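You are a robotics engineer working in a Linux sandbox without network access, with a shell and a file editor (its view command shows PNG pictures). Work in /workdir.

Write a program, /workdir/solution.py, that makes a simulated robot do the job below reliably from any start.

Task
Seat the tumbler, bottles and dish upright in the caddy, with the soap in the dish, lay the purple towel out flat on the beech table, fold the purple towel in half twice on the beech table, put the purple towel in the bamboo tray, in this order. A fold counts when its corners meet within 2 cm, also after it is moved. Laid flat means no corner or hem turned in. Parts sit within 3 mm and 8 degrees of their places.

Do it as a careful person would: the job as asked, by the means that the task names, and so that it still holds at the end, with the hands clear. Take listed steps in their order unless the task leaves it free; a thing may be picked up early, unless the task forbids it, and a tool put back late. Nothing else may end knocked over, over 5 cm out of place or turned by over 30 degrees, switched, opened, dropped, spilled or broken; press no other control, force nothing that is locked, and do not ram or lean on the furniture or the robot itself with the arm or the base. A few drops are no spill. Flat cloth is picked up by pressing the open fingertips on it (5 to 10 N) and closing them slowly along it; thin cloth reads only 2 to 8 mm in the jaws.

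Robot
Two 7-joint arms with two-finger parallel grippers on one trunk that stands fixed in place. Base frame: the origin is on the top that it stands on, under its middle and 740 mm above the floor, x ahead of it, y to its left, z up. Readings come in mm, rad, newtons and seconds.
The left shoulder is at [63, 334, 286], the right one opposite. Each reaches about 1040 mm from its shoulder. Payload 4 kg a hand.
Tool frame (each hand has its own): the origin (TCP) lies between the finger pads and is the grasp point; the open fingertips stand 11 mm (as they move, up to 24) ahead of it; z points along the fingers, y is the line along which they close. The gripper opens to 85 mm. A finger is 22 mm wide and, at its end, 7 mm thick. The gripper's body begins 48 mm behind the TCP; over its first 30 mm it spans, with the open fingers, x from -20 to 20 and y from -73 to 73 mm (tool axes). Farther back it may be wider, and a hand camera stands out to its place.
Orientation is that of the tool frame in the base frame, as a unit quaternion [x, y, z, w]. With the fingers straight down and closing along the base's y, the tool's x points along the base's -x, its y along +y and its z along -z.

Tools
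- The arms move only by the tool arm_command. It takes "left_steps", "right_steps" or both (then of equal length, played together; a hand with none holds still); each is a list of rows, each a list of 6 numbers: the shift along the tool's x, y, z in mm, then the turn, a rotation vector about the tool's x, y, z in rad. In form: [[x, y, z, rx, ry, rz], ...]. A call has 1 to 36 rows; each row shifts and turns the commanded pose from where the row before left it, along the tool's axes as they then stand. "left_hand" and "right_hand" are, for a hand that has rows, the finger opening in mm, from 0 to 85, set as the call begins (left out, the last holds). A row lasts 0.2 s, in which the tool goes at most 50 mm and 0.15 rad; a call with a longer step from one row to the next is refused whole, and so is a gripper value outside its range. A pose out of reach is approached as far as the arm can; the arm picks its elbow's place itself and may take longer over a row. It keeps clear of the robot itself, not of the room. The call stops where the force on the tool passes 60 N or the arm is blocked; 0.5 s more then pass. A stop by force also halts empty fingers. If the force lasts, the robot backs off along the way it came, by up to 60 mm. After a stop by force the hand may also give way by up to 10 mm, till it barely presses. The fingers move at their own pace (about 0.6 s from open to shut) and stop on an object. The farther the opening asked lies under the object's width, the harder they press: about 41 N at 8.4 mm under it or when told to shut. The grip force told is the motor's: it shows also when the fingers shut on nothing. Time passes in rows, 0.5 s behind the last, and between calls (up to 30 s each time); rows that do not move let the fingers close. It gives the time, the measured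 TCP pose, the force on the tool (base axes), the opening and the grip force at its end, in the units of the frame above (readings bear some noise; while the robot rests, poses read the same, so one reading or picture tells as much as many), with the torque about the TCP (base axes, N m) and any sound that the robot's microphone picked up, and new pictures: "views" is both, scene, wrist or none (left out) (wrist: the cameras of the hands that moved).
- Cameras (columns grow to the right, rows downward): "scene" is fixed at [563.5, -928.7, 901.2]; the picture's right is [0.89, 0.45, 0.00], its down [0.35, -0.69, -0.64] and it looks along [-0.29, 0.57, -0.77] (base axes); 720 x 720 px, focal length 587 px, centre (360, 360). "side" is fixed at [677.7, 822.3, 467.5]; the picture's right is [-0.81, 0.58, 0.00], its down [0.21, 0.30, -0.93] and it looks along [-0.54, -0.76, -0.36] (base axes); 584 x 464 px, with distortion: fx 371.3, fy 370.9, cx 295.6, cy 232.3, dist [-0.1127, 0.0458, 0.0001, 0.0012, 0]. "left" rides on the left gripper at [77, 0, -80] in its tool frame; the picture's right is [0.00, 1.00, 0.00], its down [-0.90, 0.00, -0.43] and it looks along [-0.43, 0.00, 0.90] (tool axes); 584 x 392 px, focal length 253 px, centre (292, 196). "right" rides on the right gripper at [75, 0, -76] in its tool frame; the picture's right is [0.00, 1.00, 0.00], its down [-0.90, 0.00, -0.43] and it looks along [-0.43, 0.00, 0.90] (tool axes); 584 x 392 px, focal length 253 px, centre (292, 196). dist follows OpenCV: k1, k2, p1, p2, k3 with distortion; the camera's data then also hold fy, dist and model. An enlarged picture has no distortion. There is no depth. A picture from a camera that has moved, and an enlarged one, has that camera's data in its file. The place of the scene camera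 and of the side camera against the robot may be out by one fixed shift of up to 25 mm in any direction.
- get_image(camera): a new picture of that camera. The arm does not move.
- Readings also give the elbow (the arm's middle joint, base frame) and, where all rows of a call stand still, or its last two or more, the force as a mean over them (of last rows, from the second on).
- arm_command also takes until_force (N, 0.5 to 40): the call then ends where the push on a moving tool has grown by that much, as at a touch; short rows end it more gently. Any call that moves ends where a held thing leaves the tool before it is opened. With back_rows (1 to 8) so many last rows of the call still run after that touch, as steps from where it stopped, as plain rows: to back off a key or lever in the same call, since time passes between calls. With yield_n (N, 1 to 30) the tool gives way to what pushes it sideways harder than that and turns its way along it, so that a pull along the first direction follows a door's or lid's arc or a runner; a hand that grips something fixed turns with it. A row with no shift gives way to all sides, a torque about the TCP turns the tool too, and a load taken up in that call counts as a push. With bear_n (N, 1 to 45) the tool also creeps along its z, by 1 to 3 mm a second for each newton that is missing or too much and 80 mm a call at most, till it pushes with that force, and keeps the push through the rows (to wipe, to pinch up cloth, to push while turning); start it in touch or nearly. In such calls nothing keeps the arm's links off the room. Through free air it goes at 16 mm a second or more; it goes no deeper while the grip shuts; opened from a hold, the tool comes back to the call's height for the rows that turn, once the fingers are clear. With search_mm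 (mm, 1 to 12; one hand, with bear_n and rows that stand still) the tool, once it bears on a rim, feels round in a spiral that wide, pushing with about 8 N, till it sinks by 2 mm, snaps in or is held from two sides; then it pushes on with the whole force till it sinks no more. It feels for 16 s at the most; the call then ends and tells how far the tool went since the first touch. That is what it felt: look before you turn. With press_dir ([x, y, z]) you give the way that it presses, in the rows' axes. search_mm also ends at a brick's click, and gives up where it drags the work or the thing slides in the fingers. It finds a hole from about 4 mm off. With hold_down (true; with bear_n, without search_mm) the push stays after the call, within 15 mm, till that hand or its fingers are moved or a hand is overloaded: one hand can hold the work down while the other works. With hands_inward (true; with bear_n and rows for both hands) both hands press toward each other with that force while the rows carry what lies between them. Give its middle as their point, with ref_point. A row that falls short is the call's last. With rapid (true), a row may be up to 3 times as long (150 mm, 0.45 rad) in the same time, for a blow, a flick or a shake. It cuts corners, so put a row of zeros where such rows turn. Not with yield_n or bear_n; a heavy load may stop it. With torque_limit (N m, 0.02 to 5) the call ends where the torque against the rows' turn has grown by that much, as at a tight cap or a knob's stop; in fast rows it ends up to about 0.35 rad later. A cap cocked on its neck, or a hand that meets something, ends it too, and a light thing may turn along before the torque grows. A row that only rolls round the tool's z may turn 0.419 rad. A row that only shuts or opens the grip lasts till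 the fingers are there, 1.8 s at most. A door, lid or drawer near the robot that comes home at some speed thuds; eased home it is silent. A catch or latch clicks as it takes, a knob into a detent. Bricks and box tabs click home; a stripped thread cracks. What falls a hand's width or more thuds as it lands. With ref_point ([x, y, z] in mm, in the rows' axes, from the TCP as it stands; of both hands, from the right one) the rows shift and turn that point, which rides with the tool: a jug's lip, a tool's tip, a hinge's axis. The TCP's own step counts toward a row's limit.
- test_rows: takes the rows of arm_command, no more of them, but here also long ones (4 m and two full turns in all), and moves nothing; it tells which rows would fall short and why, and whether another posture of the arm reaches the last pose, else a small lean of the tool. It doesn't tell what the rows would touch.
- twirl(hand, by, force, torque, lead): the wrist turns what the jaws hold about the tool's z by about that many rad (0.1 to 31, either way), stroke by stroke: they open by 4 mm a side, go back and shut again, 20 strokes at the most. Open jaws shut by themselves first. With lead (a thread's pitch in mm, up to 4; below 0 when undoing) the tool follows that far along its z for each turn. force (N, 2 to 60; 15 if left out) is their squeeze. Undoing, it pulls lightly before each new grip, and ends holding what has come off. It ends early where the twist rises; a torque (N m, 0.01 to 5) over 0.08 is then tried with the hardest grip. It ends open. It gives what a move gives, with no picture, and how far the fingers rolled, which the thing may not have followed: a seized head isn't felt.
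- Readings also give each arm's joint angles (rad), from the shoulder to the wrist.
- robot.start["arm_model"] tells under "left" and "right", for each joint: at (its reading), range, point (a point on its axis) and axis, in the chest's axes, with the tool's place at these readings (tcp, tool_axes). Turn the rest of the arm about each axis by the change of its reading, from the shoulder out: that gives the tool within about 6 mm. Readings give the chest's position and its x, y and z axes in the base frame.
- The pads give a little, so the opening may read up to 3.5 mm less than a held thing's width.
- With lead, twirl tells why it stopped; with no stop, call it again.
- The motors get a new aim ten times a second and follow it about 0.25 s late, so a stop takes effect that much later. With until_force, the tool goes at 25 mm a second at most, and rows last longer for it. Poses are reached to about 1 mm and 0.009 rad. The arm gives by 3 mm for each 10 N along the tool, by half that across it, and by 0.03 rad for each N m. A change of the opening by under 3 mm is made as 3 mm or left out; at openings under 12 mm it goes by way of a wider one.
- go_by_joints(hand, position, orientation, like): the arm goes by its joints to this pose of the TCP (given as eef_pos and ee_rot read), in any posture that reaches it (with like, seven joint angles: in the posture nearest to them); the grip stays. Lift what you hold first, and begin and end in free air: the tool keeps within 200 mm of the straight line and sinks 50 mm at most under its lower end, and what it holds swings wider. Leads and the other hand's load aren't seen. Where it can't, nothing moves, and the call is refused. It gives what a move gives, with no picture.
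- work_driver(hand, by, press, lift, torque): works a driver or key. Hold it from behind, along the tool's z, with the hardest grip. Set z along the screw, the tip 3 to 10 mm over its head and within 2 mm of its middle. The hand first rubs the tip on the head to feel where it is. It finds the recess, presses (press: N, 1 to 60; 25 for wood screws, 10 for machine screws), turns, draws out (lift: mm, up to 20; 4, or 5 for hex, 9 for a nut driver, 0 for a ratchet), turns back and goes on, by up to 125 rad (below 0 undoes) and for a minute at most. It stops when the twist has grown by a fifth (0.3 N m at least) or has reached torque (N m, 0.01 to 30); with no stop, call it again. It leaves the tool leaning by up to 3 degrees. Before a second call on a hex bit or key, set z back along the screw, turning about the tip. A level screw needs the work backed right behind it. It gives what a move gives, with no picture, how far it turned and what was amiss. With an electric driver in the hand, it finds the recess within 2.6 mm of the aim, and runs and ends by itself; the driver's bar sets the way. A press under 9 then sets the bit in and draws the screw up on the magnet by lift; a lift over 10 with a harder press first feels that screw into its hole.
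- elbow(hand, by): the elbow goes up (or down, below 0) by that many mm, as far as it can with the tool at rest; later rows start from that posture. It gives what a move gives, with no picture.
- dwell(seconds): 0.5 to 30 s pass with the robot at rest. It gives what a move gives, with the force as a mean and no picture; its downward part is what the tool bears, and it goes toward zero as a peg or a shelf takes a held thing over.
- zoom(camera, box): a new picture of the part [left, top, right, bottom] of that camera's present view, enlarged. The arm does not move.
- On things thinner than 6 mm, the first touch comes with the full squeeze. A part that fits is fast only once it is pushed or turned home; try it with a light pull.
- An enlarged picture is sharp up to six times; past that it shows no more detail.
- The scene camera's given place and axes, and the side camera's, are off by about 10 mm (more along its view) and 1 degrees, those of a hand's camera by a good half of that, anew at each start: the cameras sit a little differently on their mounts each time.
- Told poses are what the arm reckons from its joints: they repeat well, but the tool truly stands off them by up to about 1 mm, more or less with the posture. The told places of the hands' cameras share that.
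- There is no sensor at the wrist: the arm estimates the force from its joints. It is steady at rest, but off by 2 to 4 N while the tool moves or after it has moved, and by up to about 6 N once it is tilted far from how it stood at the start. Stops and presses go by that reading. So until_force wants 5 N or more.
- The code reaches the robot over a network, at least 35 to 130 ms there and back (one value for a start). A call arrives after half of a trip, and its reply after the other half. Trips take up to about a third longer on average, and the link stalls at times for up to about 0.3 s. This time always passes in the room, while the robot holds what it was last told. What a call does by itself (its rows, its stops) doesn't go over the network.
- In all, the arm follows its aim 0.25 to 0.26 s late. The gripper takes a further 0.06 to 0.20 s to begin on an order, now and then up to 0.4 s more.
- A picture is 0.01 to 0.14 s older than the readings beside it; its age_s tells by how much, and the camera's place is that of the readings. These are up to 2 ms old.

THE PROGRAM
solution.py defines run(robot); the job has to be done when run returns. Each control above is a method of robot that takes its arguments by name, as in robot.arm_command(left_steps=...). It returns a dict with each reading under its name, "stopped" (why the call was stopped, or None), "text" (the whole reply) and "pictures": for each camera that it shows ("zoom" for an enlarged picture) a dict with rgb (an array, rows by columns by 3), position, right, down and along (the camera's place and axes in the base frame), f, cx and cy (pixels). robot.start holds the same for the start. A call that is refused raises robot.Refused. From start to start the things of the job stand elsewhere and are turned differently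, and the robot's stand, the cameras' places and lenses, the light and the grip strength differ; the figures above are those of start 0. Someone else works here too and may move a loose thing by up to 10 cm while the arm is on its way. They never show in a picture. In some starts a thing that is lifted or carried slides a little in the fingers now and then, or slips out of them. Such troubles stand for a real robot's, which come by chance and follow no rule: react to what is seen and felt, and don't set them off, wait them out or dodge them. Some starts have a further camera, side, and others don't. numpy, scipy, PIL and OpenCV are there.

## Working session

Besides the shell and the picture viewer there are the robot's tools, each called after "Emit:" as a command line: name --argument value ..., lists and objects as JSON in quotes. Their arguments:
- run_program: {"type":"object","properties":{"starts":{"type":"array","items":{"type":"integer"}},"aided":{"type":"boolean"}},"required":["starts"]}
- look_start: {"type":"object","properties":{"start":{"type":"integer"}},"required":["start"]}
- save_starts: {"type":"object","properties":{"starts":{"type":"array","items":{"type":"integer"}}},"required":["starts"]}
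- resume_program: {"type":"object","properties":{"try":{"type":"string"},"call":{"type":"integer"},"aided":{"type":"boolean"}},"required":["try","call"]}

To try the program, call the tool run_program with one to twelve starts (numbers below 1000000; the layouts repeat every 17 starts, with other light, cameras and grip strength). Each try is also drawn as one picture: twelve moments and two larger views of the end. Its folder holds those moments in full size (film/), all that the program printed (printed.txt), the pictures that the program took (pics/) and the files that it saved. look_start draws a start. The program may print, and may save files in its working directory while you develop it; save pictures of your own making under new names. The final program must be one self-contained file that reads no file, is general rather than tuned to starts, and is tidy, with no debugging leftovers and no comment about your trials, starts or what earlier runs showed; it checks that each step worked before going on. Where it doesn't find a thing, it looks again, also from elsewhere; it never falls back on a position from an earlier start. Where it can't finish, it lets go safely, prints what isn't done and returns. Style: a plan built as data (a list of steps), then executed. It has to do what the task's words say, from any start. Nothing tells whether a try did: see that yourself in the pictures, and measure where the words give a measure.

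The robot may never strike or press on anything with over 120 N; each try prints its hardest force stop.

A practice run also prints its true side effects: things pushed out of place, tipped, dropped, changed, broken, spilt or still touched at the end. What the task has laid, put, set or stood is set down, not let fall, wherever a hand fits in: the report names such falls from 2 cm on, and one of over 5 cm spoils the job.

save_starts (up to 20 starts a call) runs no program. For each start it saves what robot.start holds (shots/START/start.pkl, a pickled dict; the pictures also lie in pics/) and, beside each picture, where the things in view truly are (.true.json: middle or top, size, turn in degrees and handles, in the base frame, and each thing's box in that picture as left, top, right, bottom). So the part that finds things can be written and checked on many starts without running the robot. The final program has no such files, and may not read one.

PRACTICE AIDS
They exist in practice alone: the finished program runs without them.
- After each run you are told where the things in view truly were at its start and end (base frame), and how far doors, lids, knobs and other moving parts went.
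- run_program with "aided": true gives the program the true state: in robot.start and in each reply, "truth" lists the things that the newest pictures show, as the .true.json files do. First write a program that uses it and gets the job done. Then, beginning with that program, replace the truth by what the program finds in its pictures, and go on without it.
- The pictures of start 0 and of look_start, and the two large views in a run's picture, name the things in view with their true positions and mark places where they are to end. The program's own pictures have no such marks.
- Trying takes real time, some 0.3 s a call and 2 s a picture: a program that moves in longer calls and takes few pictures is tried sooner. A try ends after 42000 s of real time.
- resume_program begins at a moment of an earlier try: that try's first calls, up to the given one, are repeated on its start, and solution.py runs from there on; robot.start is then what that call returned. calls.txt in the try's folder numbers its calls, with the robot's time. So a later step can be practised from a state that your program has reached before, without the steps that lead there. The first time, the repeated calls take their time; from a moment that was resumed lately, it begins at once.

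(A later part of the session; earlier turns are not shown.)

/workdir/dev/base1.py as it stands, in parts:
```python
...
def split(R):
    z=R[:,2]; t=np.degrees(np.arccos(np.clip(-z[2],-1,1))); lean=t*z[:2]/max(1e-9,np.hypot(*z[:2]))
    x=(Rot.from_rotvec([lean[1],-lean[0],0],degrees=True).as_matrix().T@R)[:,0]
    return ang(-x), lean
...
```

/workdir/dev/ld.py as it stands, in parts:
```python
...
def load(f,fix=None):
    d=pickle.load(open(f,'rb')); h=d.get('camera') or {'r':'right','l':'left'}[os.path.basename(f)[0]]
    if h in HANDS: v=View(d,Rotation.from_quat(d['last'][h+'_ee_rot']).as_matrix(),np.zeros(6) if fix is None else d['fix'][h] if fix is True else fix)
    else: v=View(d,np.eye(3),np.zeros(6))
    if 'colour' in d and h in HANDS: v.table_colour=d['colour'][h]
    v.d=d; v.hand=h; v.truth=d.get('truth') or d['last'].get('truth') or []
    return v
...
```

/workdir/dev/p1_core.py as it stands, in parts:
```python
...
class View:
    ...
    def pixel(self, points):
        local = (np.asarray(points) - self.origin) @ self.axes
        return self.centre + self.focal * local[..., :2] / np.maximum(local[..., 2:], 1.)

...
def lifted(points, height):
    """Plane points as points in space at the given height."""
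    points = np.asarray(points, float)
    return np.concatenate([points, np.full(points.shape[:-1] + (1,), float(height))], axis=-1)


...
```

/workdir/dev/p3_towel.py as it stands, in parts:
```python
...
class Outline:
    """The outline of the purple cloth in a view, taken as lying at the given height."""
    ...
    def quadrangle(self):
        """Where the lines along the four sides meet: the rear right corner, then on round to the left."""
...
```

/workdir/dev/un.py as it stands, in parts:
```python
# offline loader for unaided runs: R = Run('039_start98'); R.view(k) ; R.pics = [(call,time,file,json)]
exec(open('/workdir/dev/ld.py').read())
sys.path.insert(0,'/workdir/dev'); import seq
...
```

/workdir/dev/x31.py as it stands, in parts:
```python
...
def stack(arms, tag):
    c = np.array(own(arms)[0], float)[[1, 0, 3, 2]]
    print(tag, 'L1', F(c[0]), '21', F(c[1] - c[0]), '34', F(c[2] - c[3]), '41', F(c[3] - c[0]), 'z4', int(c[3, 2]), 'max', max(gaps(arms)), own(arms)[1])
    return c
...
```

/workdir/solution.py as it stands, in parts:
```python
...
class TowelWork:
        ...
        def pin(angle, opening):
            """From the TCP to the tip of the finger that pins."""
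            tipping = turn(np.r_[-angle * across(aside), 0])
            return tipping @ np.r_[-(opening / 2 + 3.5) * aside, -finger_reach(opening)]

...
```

View /tmp/v.png

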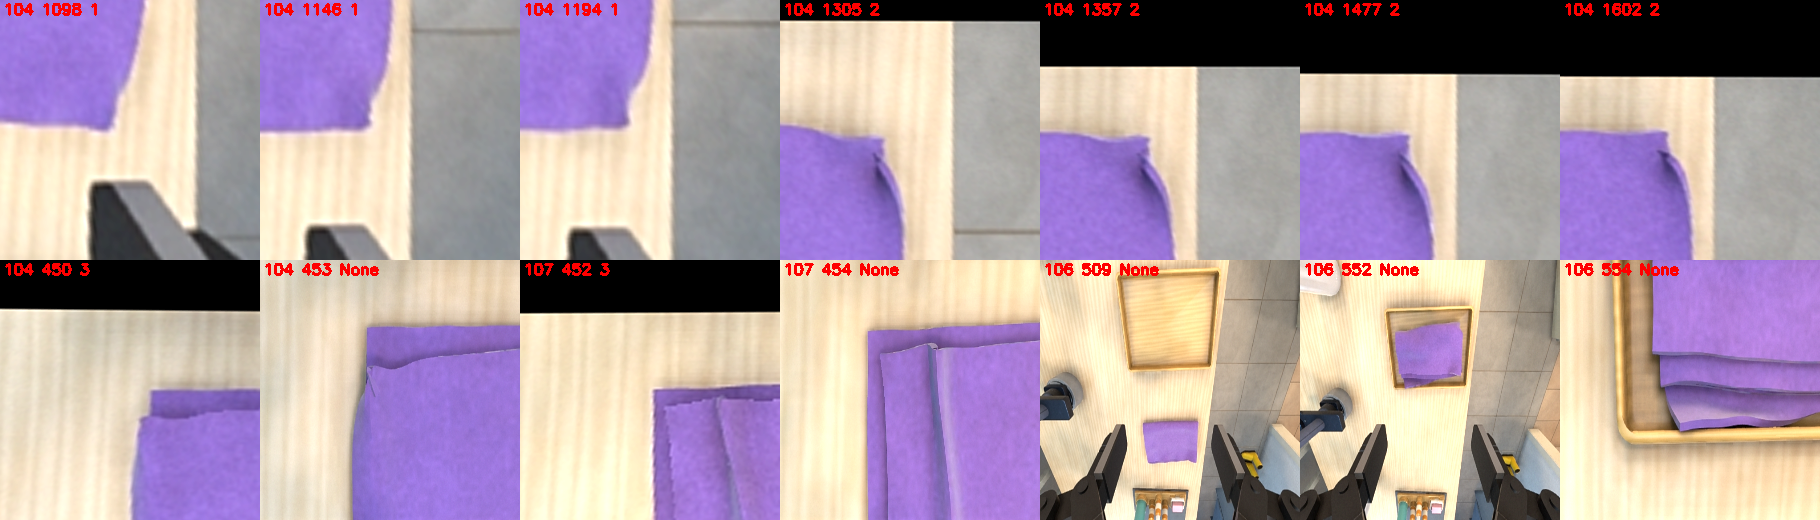

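```bash
cd /workdir; cat > /tmp/a9.py <<'EOF'
exec(open('/workdir/dev/ld.py').read())
cols=[]
for d,nth in (('028_start12',0),('028_start15',0),('038_start3',0),('028_start14',0),('038_start1',0),('038_start40',0),('038_start11',0)):
    L=open(f'/workdir/runs/{d}/log.txt').read().split('\n'); e=[k for k,l in enumerate(L) if l.startswith('FOLD2')][nth]
    b=max(k for k in range(e) if L[k].startswith('FOLD1'))
    pics=[l.split()[0] for l in L[b:e] if ' PIC ' in l]; 
    if d=='028_start12': print(pics); print('\n'.join(l[:170] for l in L[b:e]))
    col=[]; v=load(f'/workdir/runs/{d}/{pics[0]}.pkl',True); im=cv2.resize(v.rgb[60:392,170:420,::-1],(250,330)); cv2.putText(im,d,(3,14),0,0.5,(0,0,255),2); col.append(im)
    s=[p for p in pics if 'survey' in p][0]; v=load(f'/workdir/runs/{d}/{s}.pkl',True); m=Outline(v,14).quadrangle()
    g=np.stack(np.meshgrid(np.arange(250)*1.2+m[0,0]-20,m[0,1]+200-np.arange(190)*1.2),-1)
    im=cv2.remap(v.rgb[...,::-1].copy(),v.pixel(lifted(g,14)).astype(np.float32),None,cv2.INTER_CUBIC); col.append(np.clip(im*1.3,0,255).astype(np.uint8))
    cols.append(np.vstack(col))
cv2.imwrite('/tmp/v.png',np.hstack(cols))
EOF
python3 /tmp/a9.py; ls runs/028_start12 | grep -i side | head; sed -n 1,60p dev/x25.py
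```

```text
['109_fold_across_fold_over', '110_fold_across_fold_over', '114_LOOK_side', '117_LOOK_side', '120_outline_survey', '122_corners_meet_look_at_corner']
FOLD1 True ([[288, -207, 11], [287, -204, 3], [288, 92, 3], [287, 83, 9]], 0.52) [3, 9, 299] [np.float64(3.4), np.float64(7.7)]
STEP fold 2 233
104_take_park_both t237 L[400, 253, 330]w0.0F1 R[401, -426, 331]w85.1F2 ([[288,-207,11],[287,-204,3],[288,92,3],[287,83,9]],0.52)  
105_take_pinch t242 L[301, 66, 31]w80.8F1 R[505, 61, 31]w80.4F1 ([[288,-207,11],[287,-204,3],[288,92,3],[287,83,9]],0.52)  
106_take_pinch t242 L[301, 65, 25]w80.8F1 R[505, 60, 22]w80.4F1 ([[288,-207,11],[287,-204,3],[288,92,3],[287,83,9]],0.52)  
107_take_pinch t245 L[303, 27, 30]w12.7F10 R[507, 22, 28]w13.7F17 ([[288,-202,11],[286,-198,3],[288,30,2],[292,30,12]],0.42)  
108_fold_over_take t247 L[297, -58, 115]w12.3F1 R[496, -53, 111]w10.4F2 ([[289,-203,11],[287,-198,3],[282,-52,87],[286,-53,99]],0.29)  
109_fold_across_fold_over PIC left
110_fold_across_fold_over PIC right
   # track [ 1.6 10.   0.6] [29 18] 1.00
   # far [ 531.3 -200.5] [ 286.9 -208.5] shifts [-0.6 11.1  0. ] [-4.1  8.8  0. ]
111_fold_across_fold_over t249 L[295, -135, 57]w12.3F2 R[497, -128, 57]w10.4F3 ([[289,-203,11],[287,-198,3],[280,-129,29],[284,-130,40]],0.24)  
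112_fold_over_brush_open t251 L[295, -135, 57]w60.4F2 R[497, -128, 57]w60.0F2 ([[289,-203,11],[287,-198,3],[280,-123,26],[282,-131,48]],0.24)  
113_fold_over_brush_open t252 L[296, -101, 94]w60.4F2 R[497, -95, 97]w60.0F2 ([[289,-203,11],[287,-198,3],[280,-123,27],[283,-131,48]],0.24)  
114_LOOK_side PIC side
115_fold_over_brush_open t254 L[296, -101, 93]w0.0F2 R[497, -95, 97]w0.0F2 ([[289,-203,11],[287,-198,3],[280,-123,27],[283,-131,48]],0.24)  
116_fold_over_brush_open t258 L[294, -219, 53]w0.0F2 R[497, -213, 58]w0.0F2 ([[289,-203,8],[287,-198,3],[279,-215,22],[282,-224,14]],0.28)  
117_LOOK_side PIC side
118_brush_open_rise t261 L[295, -160, 259]w0.0F1 R[498, -273, 259]w0.0F3 ([[289,-203,8],[287,-198,3],[279,-215,22],[282,-224,14]],0.28)  
119_outline_survey t264 L[400, 255, 330]w0.0F1 R[398, -92, 370]w85.1F1 ([[289,-203,8],[287,-198,3],[279,-215,22],[282,-224,14]],0.28)  
120_outline_survey PIC right
   # oblong [249.9 162.1 252.3 147.9] [4.9] 5.54 [1.5 6.1 3.7 2.2]
121_corners_meet_look_at_corner t266 L[401, 253, 330]w0.0F2 R[282, -276, 243]w85.1F2 ([[289,-203,8],[287,-198,3],[279,-215,22],[282,-224,14]],0.28)  
122_corners_meet_look_at_corner PIC right
   # spread [0.5 4.5] [[-1.5, 6.0], [2.0, -3.5], [2.5, -4.0]]
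   # corner 0 [ 280.2 -219.8] [ 280.6 -215.3]
093_LOOK_side.pkl
093_LOOK_side.png
096_LOOK_side.pkl
096_LOOK_side.png
114_LOOK_side.pkl
114_LOOK_side.png
117_LOOK_side.pkl
117_LOOK_side.png
133_take_side.pkl
133_take_side.png

ARMS = []
KINDS = {'caddy': CADDY, 'tumbler': TUMBLER, 'bottle': BOTTLE, 'dish': DISH, 'soap': SOAP}
def show(a):
    if isinstance(a, Thing):
        T = [t for t in ARMS[0].state.get('truth') or [] if t['name'].split()[-1] == a.kind.name and 'centre' in t] if ARMS else []
        s = f"{a.kind.name[:4]}{a.middle.round().astype(int).tolist()}t{a.tilt:.1f}".replace(' ', '')
        if T:
            t = min(T, key=lambda t: length(t['centre'] - a.middle)); e = a.middle - t['centre']
            s += f"/{t['tilt']} e({e[0]:.1f},{e[1]:.1f},{e[2]:.1f})"
            if a.kind.size[0] != a.kind.size[1]: s += f"y{wrap(2 * (bearing(a.axes[:, 1]) - t['yaw'])) / 2:.1f}"
        return s
    if isinstance(a, Transfer): return f"{a.part.kind.name} c{a.cost:.0f} to {a.seat.middle.round()} t{a.seat.tilt:.0f} lean {length(a.pick.lean):.0f}/{length(a.place.lean):.0f} yaw {a.pick.yaw:.0f}/{a.place.yaw:.0f} h{a.lifts}"
    return str(a.round(1)) if isinstance(a, np.ndarray) else f'{a:.2f}' if isinstance(a, float) else str(a)
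def NOTE(*a):
    log('   #', *[show(x) for x in a])
    if a[0] == 'TROUBLE':
        if not isinstance(a[1], Trouble): log(traceback.format_exc())
        scene(ARMS[0])
def scene(arms): arms.call('get_image', camera='scene')
def side(arms):
    try: arms.call('get_image', camera='side')
    except Trouble: pass
def LOOK(arms): side(arms)
_carry = TowelWork.carry
def carry(self, paths, **k):
    _carry(self, paths, **k)
    if 'put_in' in callers(): side(self.arms)
TowelWork.carry = carry
_tt = TowelWork.take_tip
def take_tip(self, hand):
    d = _tt(self, hand); log('TIP', hand, round(d)); return d
TowelWork.take_tip = take_tip
def named(name):
    f = getattr(TowelWork, name)
    def g(self, *a, **k):
        if callers()[-1] == 'spread': print(name, end=' ')
        return f(self, *a, **k)
    setattr(TowelWork, name, g)
for n in ('open_up', 'drape', 'draw_back'): named(n)
def gaps(arms):
    if not own(arms): return [0, 0, 0]
    c = np.array(own(arms)[0], float); d = lambda i, j: int(round(length(c[i, :2] - c[j, :2])))
    return [d(0, 1), d(2, 3), max(d(0, 2), d(0, 3), d(1, 2), d(1, 3))]
def setup(robot):
    arms = Arms(robot); ARMS[:] = [arms]; w = TowelWork(arms); cd = truth(arms, 'caddy')[0]
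    return arms, w, Thing(CADDY, np.r_[cd['centre'][:2], 6.], turn((0, 0, cd['yaw'] + 90)))
class Enough(BaseException): pass
ORDER = {}
LIMIT, LAST = [760], ['']
def checked(name, tag):
    f = getattr(TowelWork, name)
    def g(self):
        ok = f(self); t = gaps(self.arms)
        if tag == 'RECT': log(tag, ok, self.outline().rectangle(), int(self.outline().area), own(self.arms)); return ok
        seen = [round(length(c[:, None] - c).max(), 1) for c in self.corners.values()]
        log(tag, ok, own(self.arms), t, seen)
        if LAST[0] == tag: print(tag, ok, t[:2] if tag == 'FOLD1' else max(t), *seen, end='; ')
        return ok
    setattr(TowelWork, name, g)
```

View /tmp/v.png

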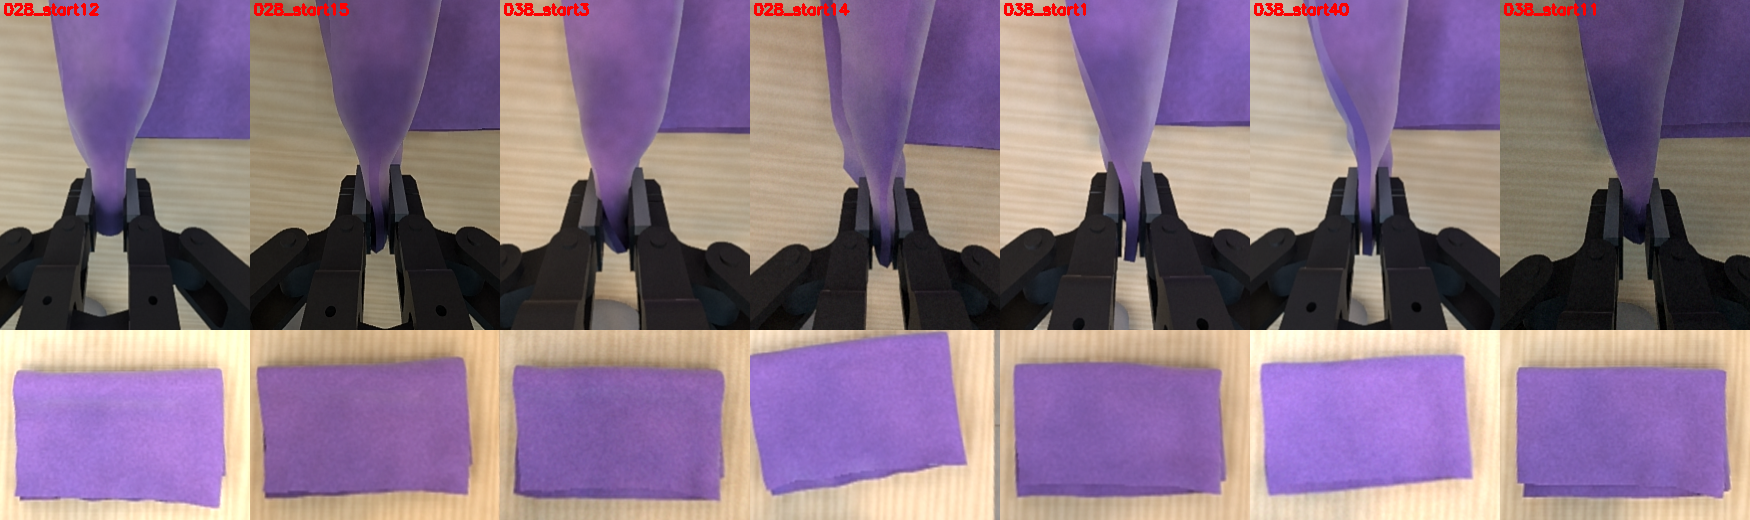

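```bash
cd /workdir; cat > /tmp/a10.py <<'EOF'
import re,glob,numpy as np
get=lambda l: np.array(eval(re.search(r'\(\[\[.*\]\]',l).group(0)[1:]),float)
for d in sorted(glob.glob('/workdir/runs/02[2378]_start*')+glob.glob('/workdir/runs/038_start*')):
    L=open(d+'/log.txt').read().split('\n'); src=open(d+'/solution.py').read(); o=None
    for k,l in enumerate(L):
        if l.startswith('RECT') and '[[' in l:
            c=get(l); m=c.mean(0); o=np.argsort(np.arctan2(c[:,1]-m[1],c[:,0]-m[0]))
        if l.startswith('FOLD2') and '[[' in l and o is not None:
            b=max(i for i in range(k) if L[i].startswith('FOLD1'))
            seg=L[b:k]; pin=[x for x in seg if 'take_pinch' in x]; 
            if not pin: continue
            lay=[x for x in seg if re.match(r'\d+_fold_across_fold_over t',x)][-1]
            w=re.findall(r'w([\d.]+)',lay); h=eval(re.search(r'L(\[.*?\])',lay).group(1)); p0=eval(re.search(r'L(\[.*?\])',pin[0]).group(1))
            c0=get(L[b])[o]; cp=get(pin[-1])[o]; cl=get(lay)[o]; c=get(l)[o]
            print(d.split('/')[-1].ljust(12),'w',w,'pinch inset L4,L3 y',c0[[3,2],1]-p0[1],'x',p0[0]-c0[[3,2],0],'| laid hem y-hand',cl[[3,2],1]-h[1],'z',cl[[3,2],2],'| end L4,L3 - hand',c[[3,2],1]-h[1],' L2-hand',c[1,1]-h[1])
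EOF
python3 /tmp/a10.py | sed 's/\. / /g; s/\.\]/]/g' | tr -s ' '
```

```text
022_start17 w ['7.6', '8.3'] pinch inset L4,L3 y [24 12] x [ 9 18] | laid hem y-hand [2 1] z [34 81] | end L4,L3 - hand [-64 -81] L2-hand -74.0
022_start19 w ['6.0', '7.6'] pinch inset L4,L3 y [27 6] x [ 2 22] | laid hem y-hand [ 3 -1] z [33 70] | end L4,L3 - hand [-53 -70] L2-hand -69.0
022_start20 w ['8.5', '8.5'] pinch inset L4,L3 y [29 20] x [10 16] | laid hem y-hand [2 3] z [36 45] | end L4,L3 - hand [-59 -76] L2-hand -73.0
022_start22 w ['8.6', '8.2'] pinch inset L4,L3 y [27 21] x [21 23] | laid hem y-hand [4 4] z [34 48] | end L4,L3 - hand [-58 -84] L2-hand -78.0
023_start24 w ['6.8', '8.8'] pinch inset L4,L3 y [22 5] x [14 17] | laid hem y-hand [1 0] z [34 70] | end L4,L3 - hand [-49 -68] L2-hand -68.0
023_start24 w ['7.2', '8.4'] pinch inset L4,L3 y [26 15] x [15 12] | laid hem y-hand [2 3] z [35 80] | end L4,L3 - hand [-55 -71] L2-hand -68.0
023_start26 w ['7.6', '7.6'] pinch inset L4,L3 y [28 20] x [ 7 13] | laid hem y-hand [2 3] z [34 48] | end L4,L3 - hand [-53 -74] L2-hand -72.0
023_start28 w ['6.5', '8.4'] pinch inset L4,L3 y [25 8] x [11 14] | laid hem y-hand [ 1 -1] z [32 68] | end L4,L3 - hand [-54 -68] L2-hand -67.0
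027_start41 w ['6.3', '9.7'] pinch inset L4,L3 y [22 10] x [17 1] | laid hem y-hand [ 0 -1] z [34 67] | end L4,L3 - hand [-29 -51] L2-hand -52.0
027_start43 w ['6.7', '9.3'] pinch inset L4,L3 y [26 11] x [ 9 15] | laid hem y-hand [2 1] z [35 71] | end L4,L3 - hand [-51 -70] L2-hand -69.0
027_start43 w ['6.7', '9.3'] pinch inset L4,L3 y [26 11] x [ 9 15] | laid hem y-hand [2 1] z [35 71] | end L4,L3 - hand [371 352] L2-hand 354.0
028_start12 w ['12.3', '10.4'] pinch inset L4,L3 y [26 17] x [13 14] | laid hem y-hand [6 5] z [29 40] | end L4,L3 - hand [-80 -89] L2-hand -68.0
028_start13 w ['8.1', '8.1'] pinch inset L4,L3 y [24 20] x [10 13] | laid hem y-hand [3 3] z [34 47] | end L4,L3 - hand [-50 -76] L2-hand -72.0
028_start14 w ['8.1', '8.3'] pinch inset L4,L3 y [26 10] x [12 16] | laid hem y-hand [30 3] z [29 36] | end L4,L3 - hand [-117 -133] L2-hand -96.0
028_start15 w ['7.6', '10.4'] pinch inset L4,L3 y [28 14] x [12 17] | laid hem y-hand [1 1] z [33 49] | end L4,L3 - hand [-69 -79] L2-hand -68.0
028_start16 w ['8.1', '7.6'] pinch inset L4,L3 y [24 20] x [14 17] | laid hem y-hand [1 1] z [33 48] | end L4,L3 - hand [-51 -80] L2-hand -71.0
028_start5 w ['7.7', '8.0'] pinch inset L4,L3 y [27 22] x [ 5 15] | laid hem y-hand [4 2] z [32 39] | end L4,L3 - hand [-58 -81] L2-hand -67.0
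038_start1 w ['6.5', '8.4'] pinch inset L4,L3 y [27 13] x [13 18] | laid hem y-hand [2 1] z [34 72] | end L4,L3 - hand [-58 -72] L2-hand -71.0
038_start11 w ['9.1', '7.9'] pinch inset L4,L3 y [26 16] x [15 12] | laid hem y-hand [4 3] z [33 48] | end L4,L3 - hand [-63 -77] L2-hand -78.0
038_start11 w ['9.1', '7.9'] pinch inset L4,L3 y [26 16] x [15 12] | laid hem y-hand [4 3] z [33 48] | end L4,L3 - hand [338 322] L2-hand 324.0
038_start3 w ['9.5', '8.0'] pinch inset L4,L3 y [28 16] x [10 19] | laid hem y-hand [1 3] z [38 52] | end L4,L3 - hand [-70 -79] L2-hand -69.0
038_start3 w ['9.5', '8.0'] pinch inset L4,L3 y [28 16] x [10 19] | laid hem y-hand [1 3] z [38 52] | end L4,L3 - hand [296 290] L2-hand 294.0
038_start40 w ['6.7', '9.2'] pinch inset L4,L3 y [25 10] x [10 17] | laid hem y-hand [ 1 -1] z [32 68] | end L4,L3 - hand [-52 -67] L2-hand -69.0
038_start44 w ['7.9', '7.6'] pinch inset L4,L3 y [25 14] x [16 15] | laid hem y-hand [1 2] z [35 50] | end L4,L3 - hand [-59 -74] L2-hand -69.0
```

```bash
cd /workdir; wc -l dev/p*.py solution.py; cat dev/un.py
```

```text
   469 dev/p1_core.py
   505 dev/p2_caddy.py
   258 dev/p2a_see.py
   835 dev/p3_towel.py
    67 dev/p4_plan.py
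    12 dev/pi.py
    18 dev/pi2.py
    15 dev/plan.py
  2106 solution.py
  4285 total
# offline loader for unaided runs: R = Run('039_start98'); R.view(k) ; R.pics = [(call,time,file,json)]
exec(open('/workdir/dev/ld.py').read())
sys.path.insert(0,'/workdir/dev'); import seq
LENS=np.array([[0,1,0],[-0.902,0,-0.431],[-0.431,0,0.902]]).T
class Run:
    def __init__(s,d):
        s.d='/workdir/runs/'+d; s.pics=seq.pictures(s.d); s.fix={h:np.zeros(6) for h in HANDS}; s.col={h:np.zeros(3) for h in HANDS}
        c='/tmp/cal_'+d+'.pkl'
        if os.path.exists(c): s.fix,s.col=pickle.load(open(c,'rb')); return
        for h in HANDS:
            vs=[s.view(k) for k in range(8) if s.hand(k)==h]
            s.fix[h]=align(vs,CALIBRATION_SPOTS[h][:2]); s.col[h]=table_colour(vs,CALIBRATION_SPOTS[h][:2])
        pickle.dump((s.fix,s.col),open(c,'wb'))
    def hand(s,k):
        f=os.path.basename(s.pics[k][2])
        return LEFT if 'left' in f else RIGHT if 'right' in f else None
    def view(s,k,h=None):
        n,t,f,j=s.pics[k]; h=h or s.hand(k) or RIGHT
        d=dict(j,rgb=cv2.imread(f)[...,::-1].copy())
        told=Rotation.from_matrix(np.array([j['right'],j['down'],j['along']]).T).as_matrix()
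        v=View(d,told@np.linalg.inv(LENS),s.fix[h],s.col[h]); v.t=t; v.call=n; return v
    def at(s,call): return next(k for k,p in enumerate(s.pics) if p[0]==call)
    def between(s,t0,t1): return [k for k,p in enumerate(s.pics) if t0<=p[1]<=t1]
```

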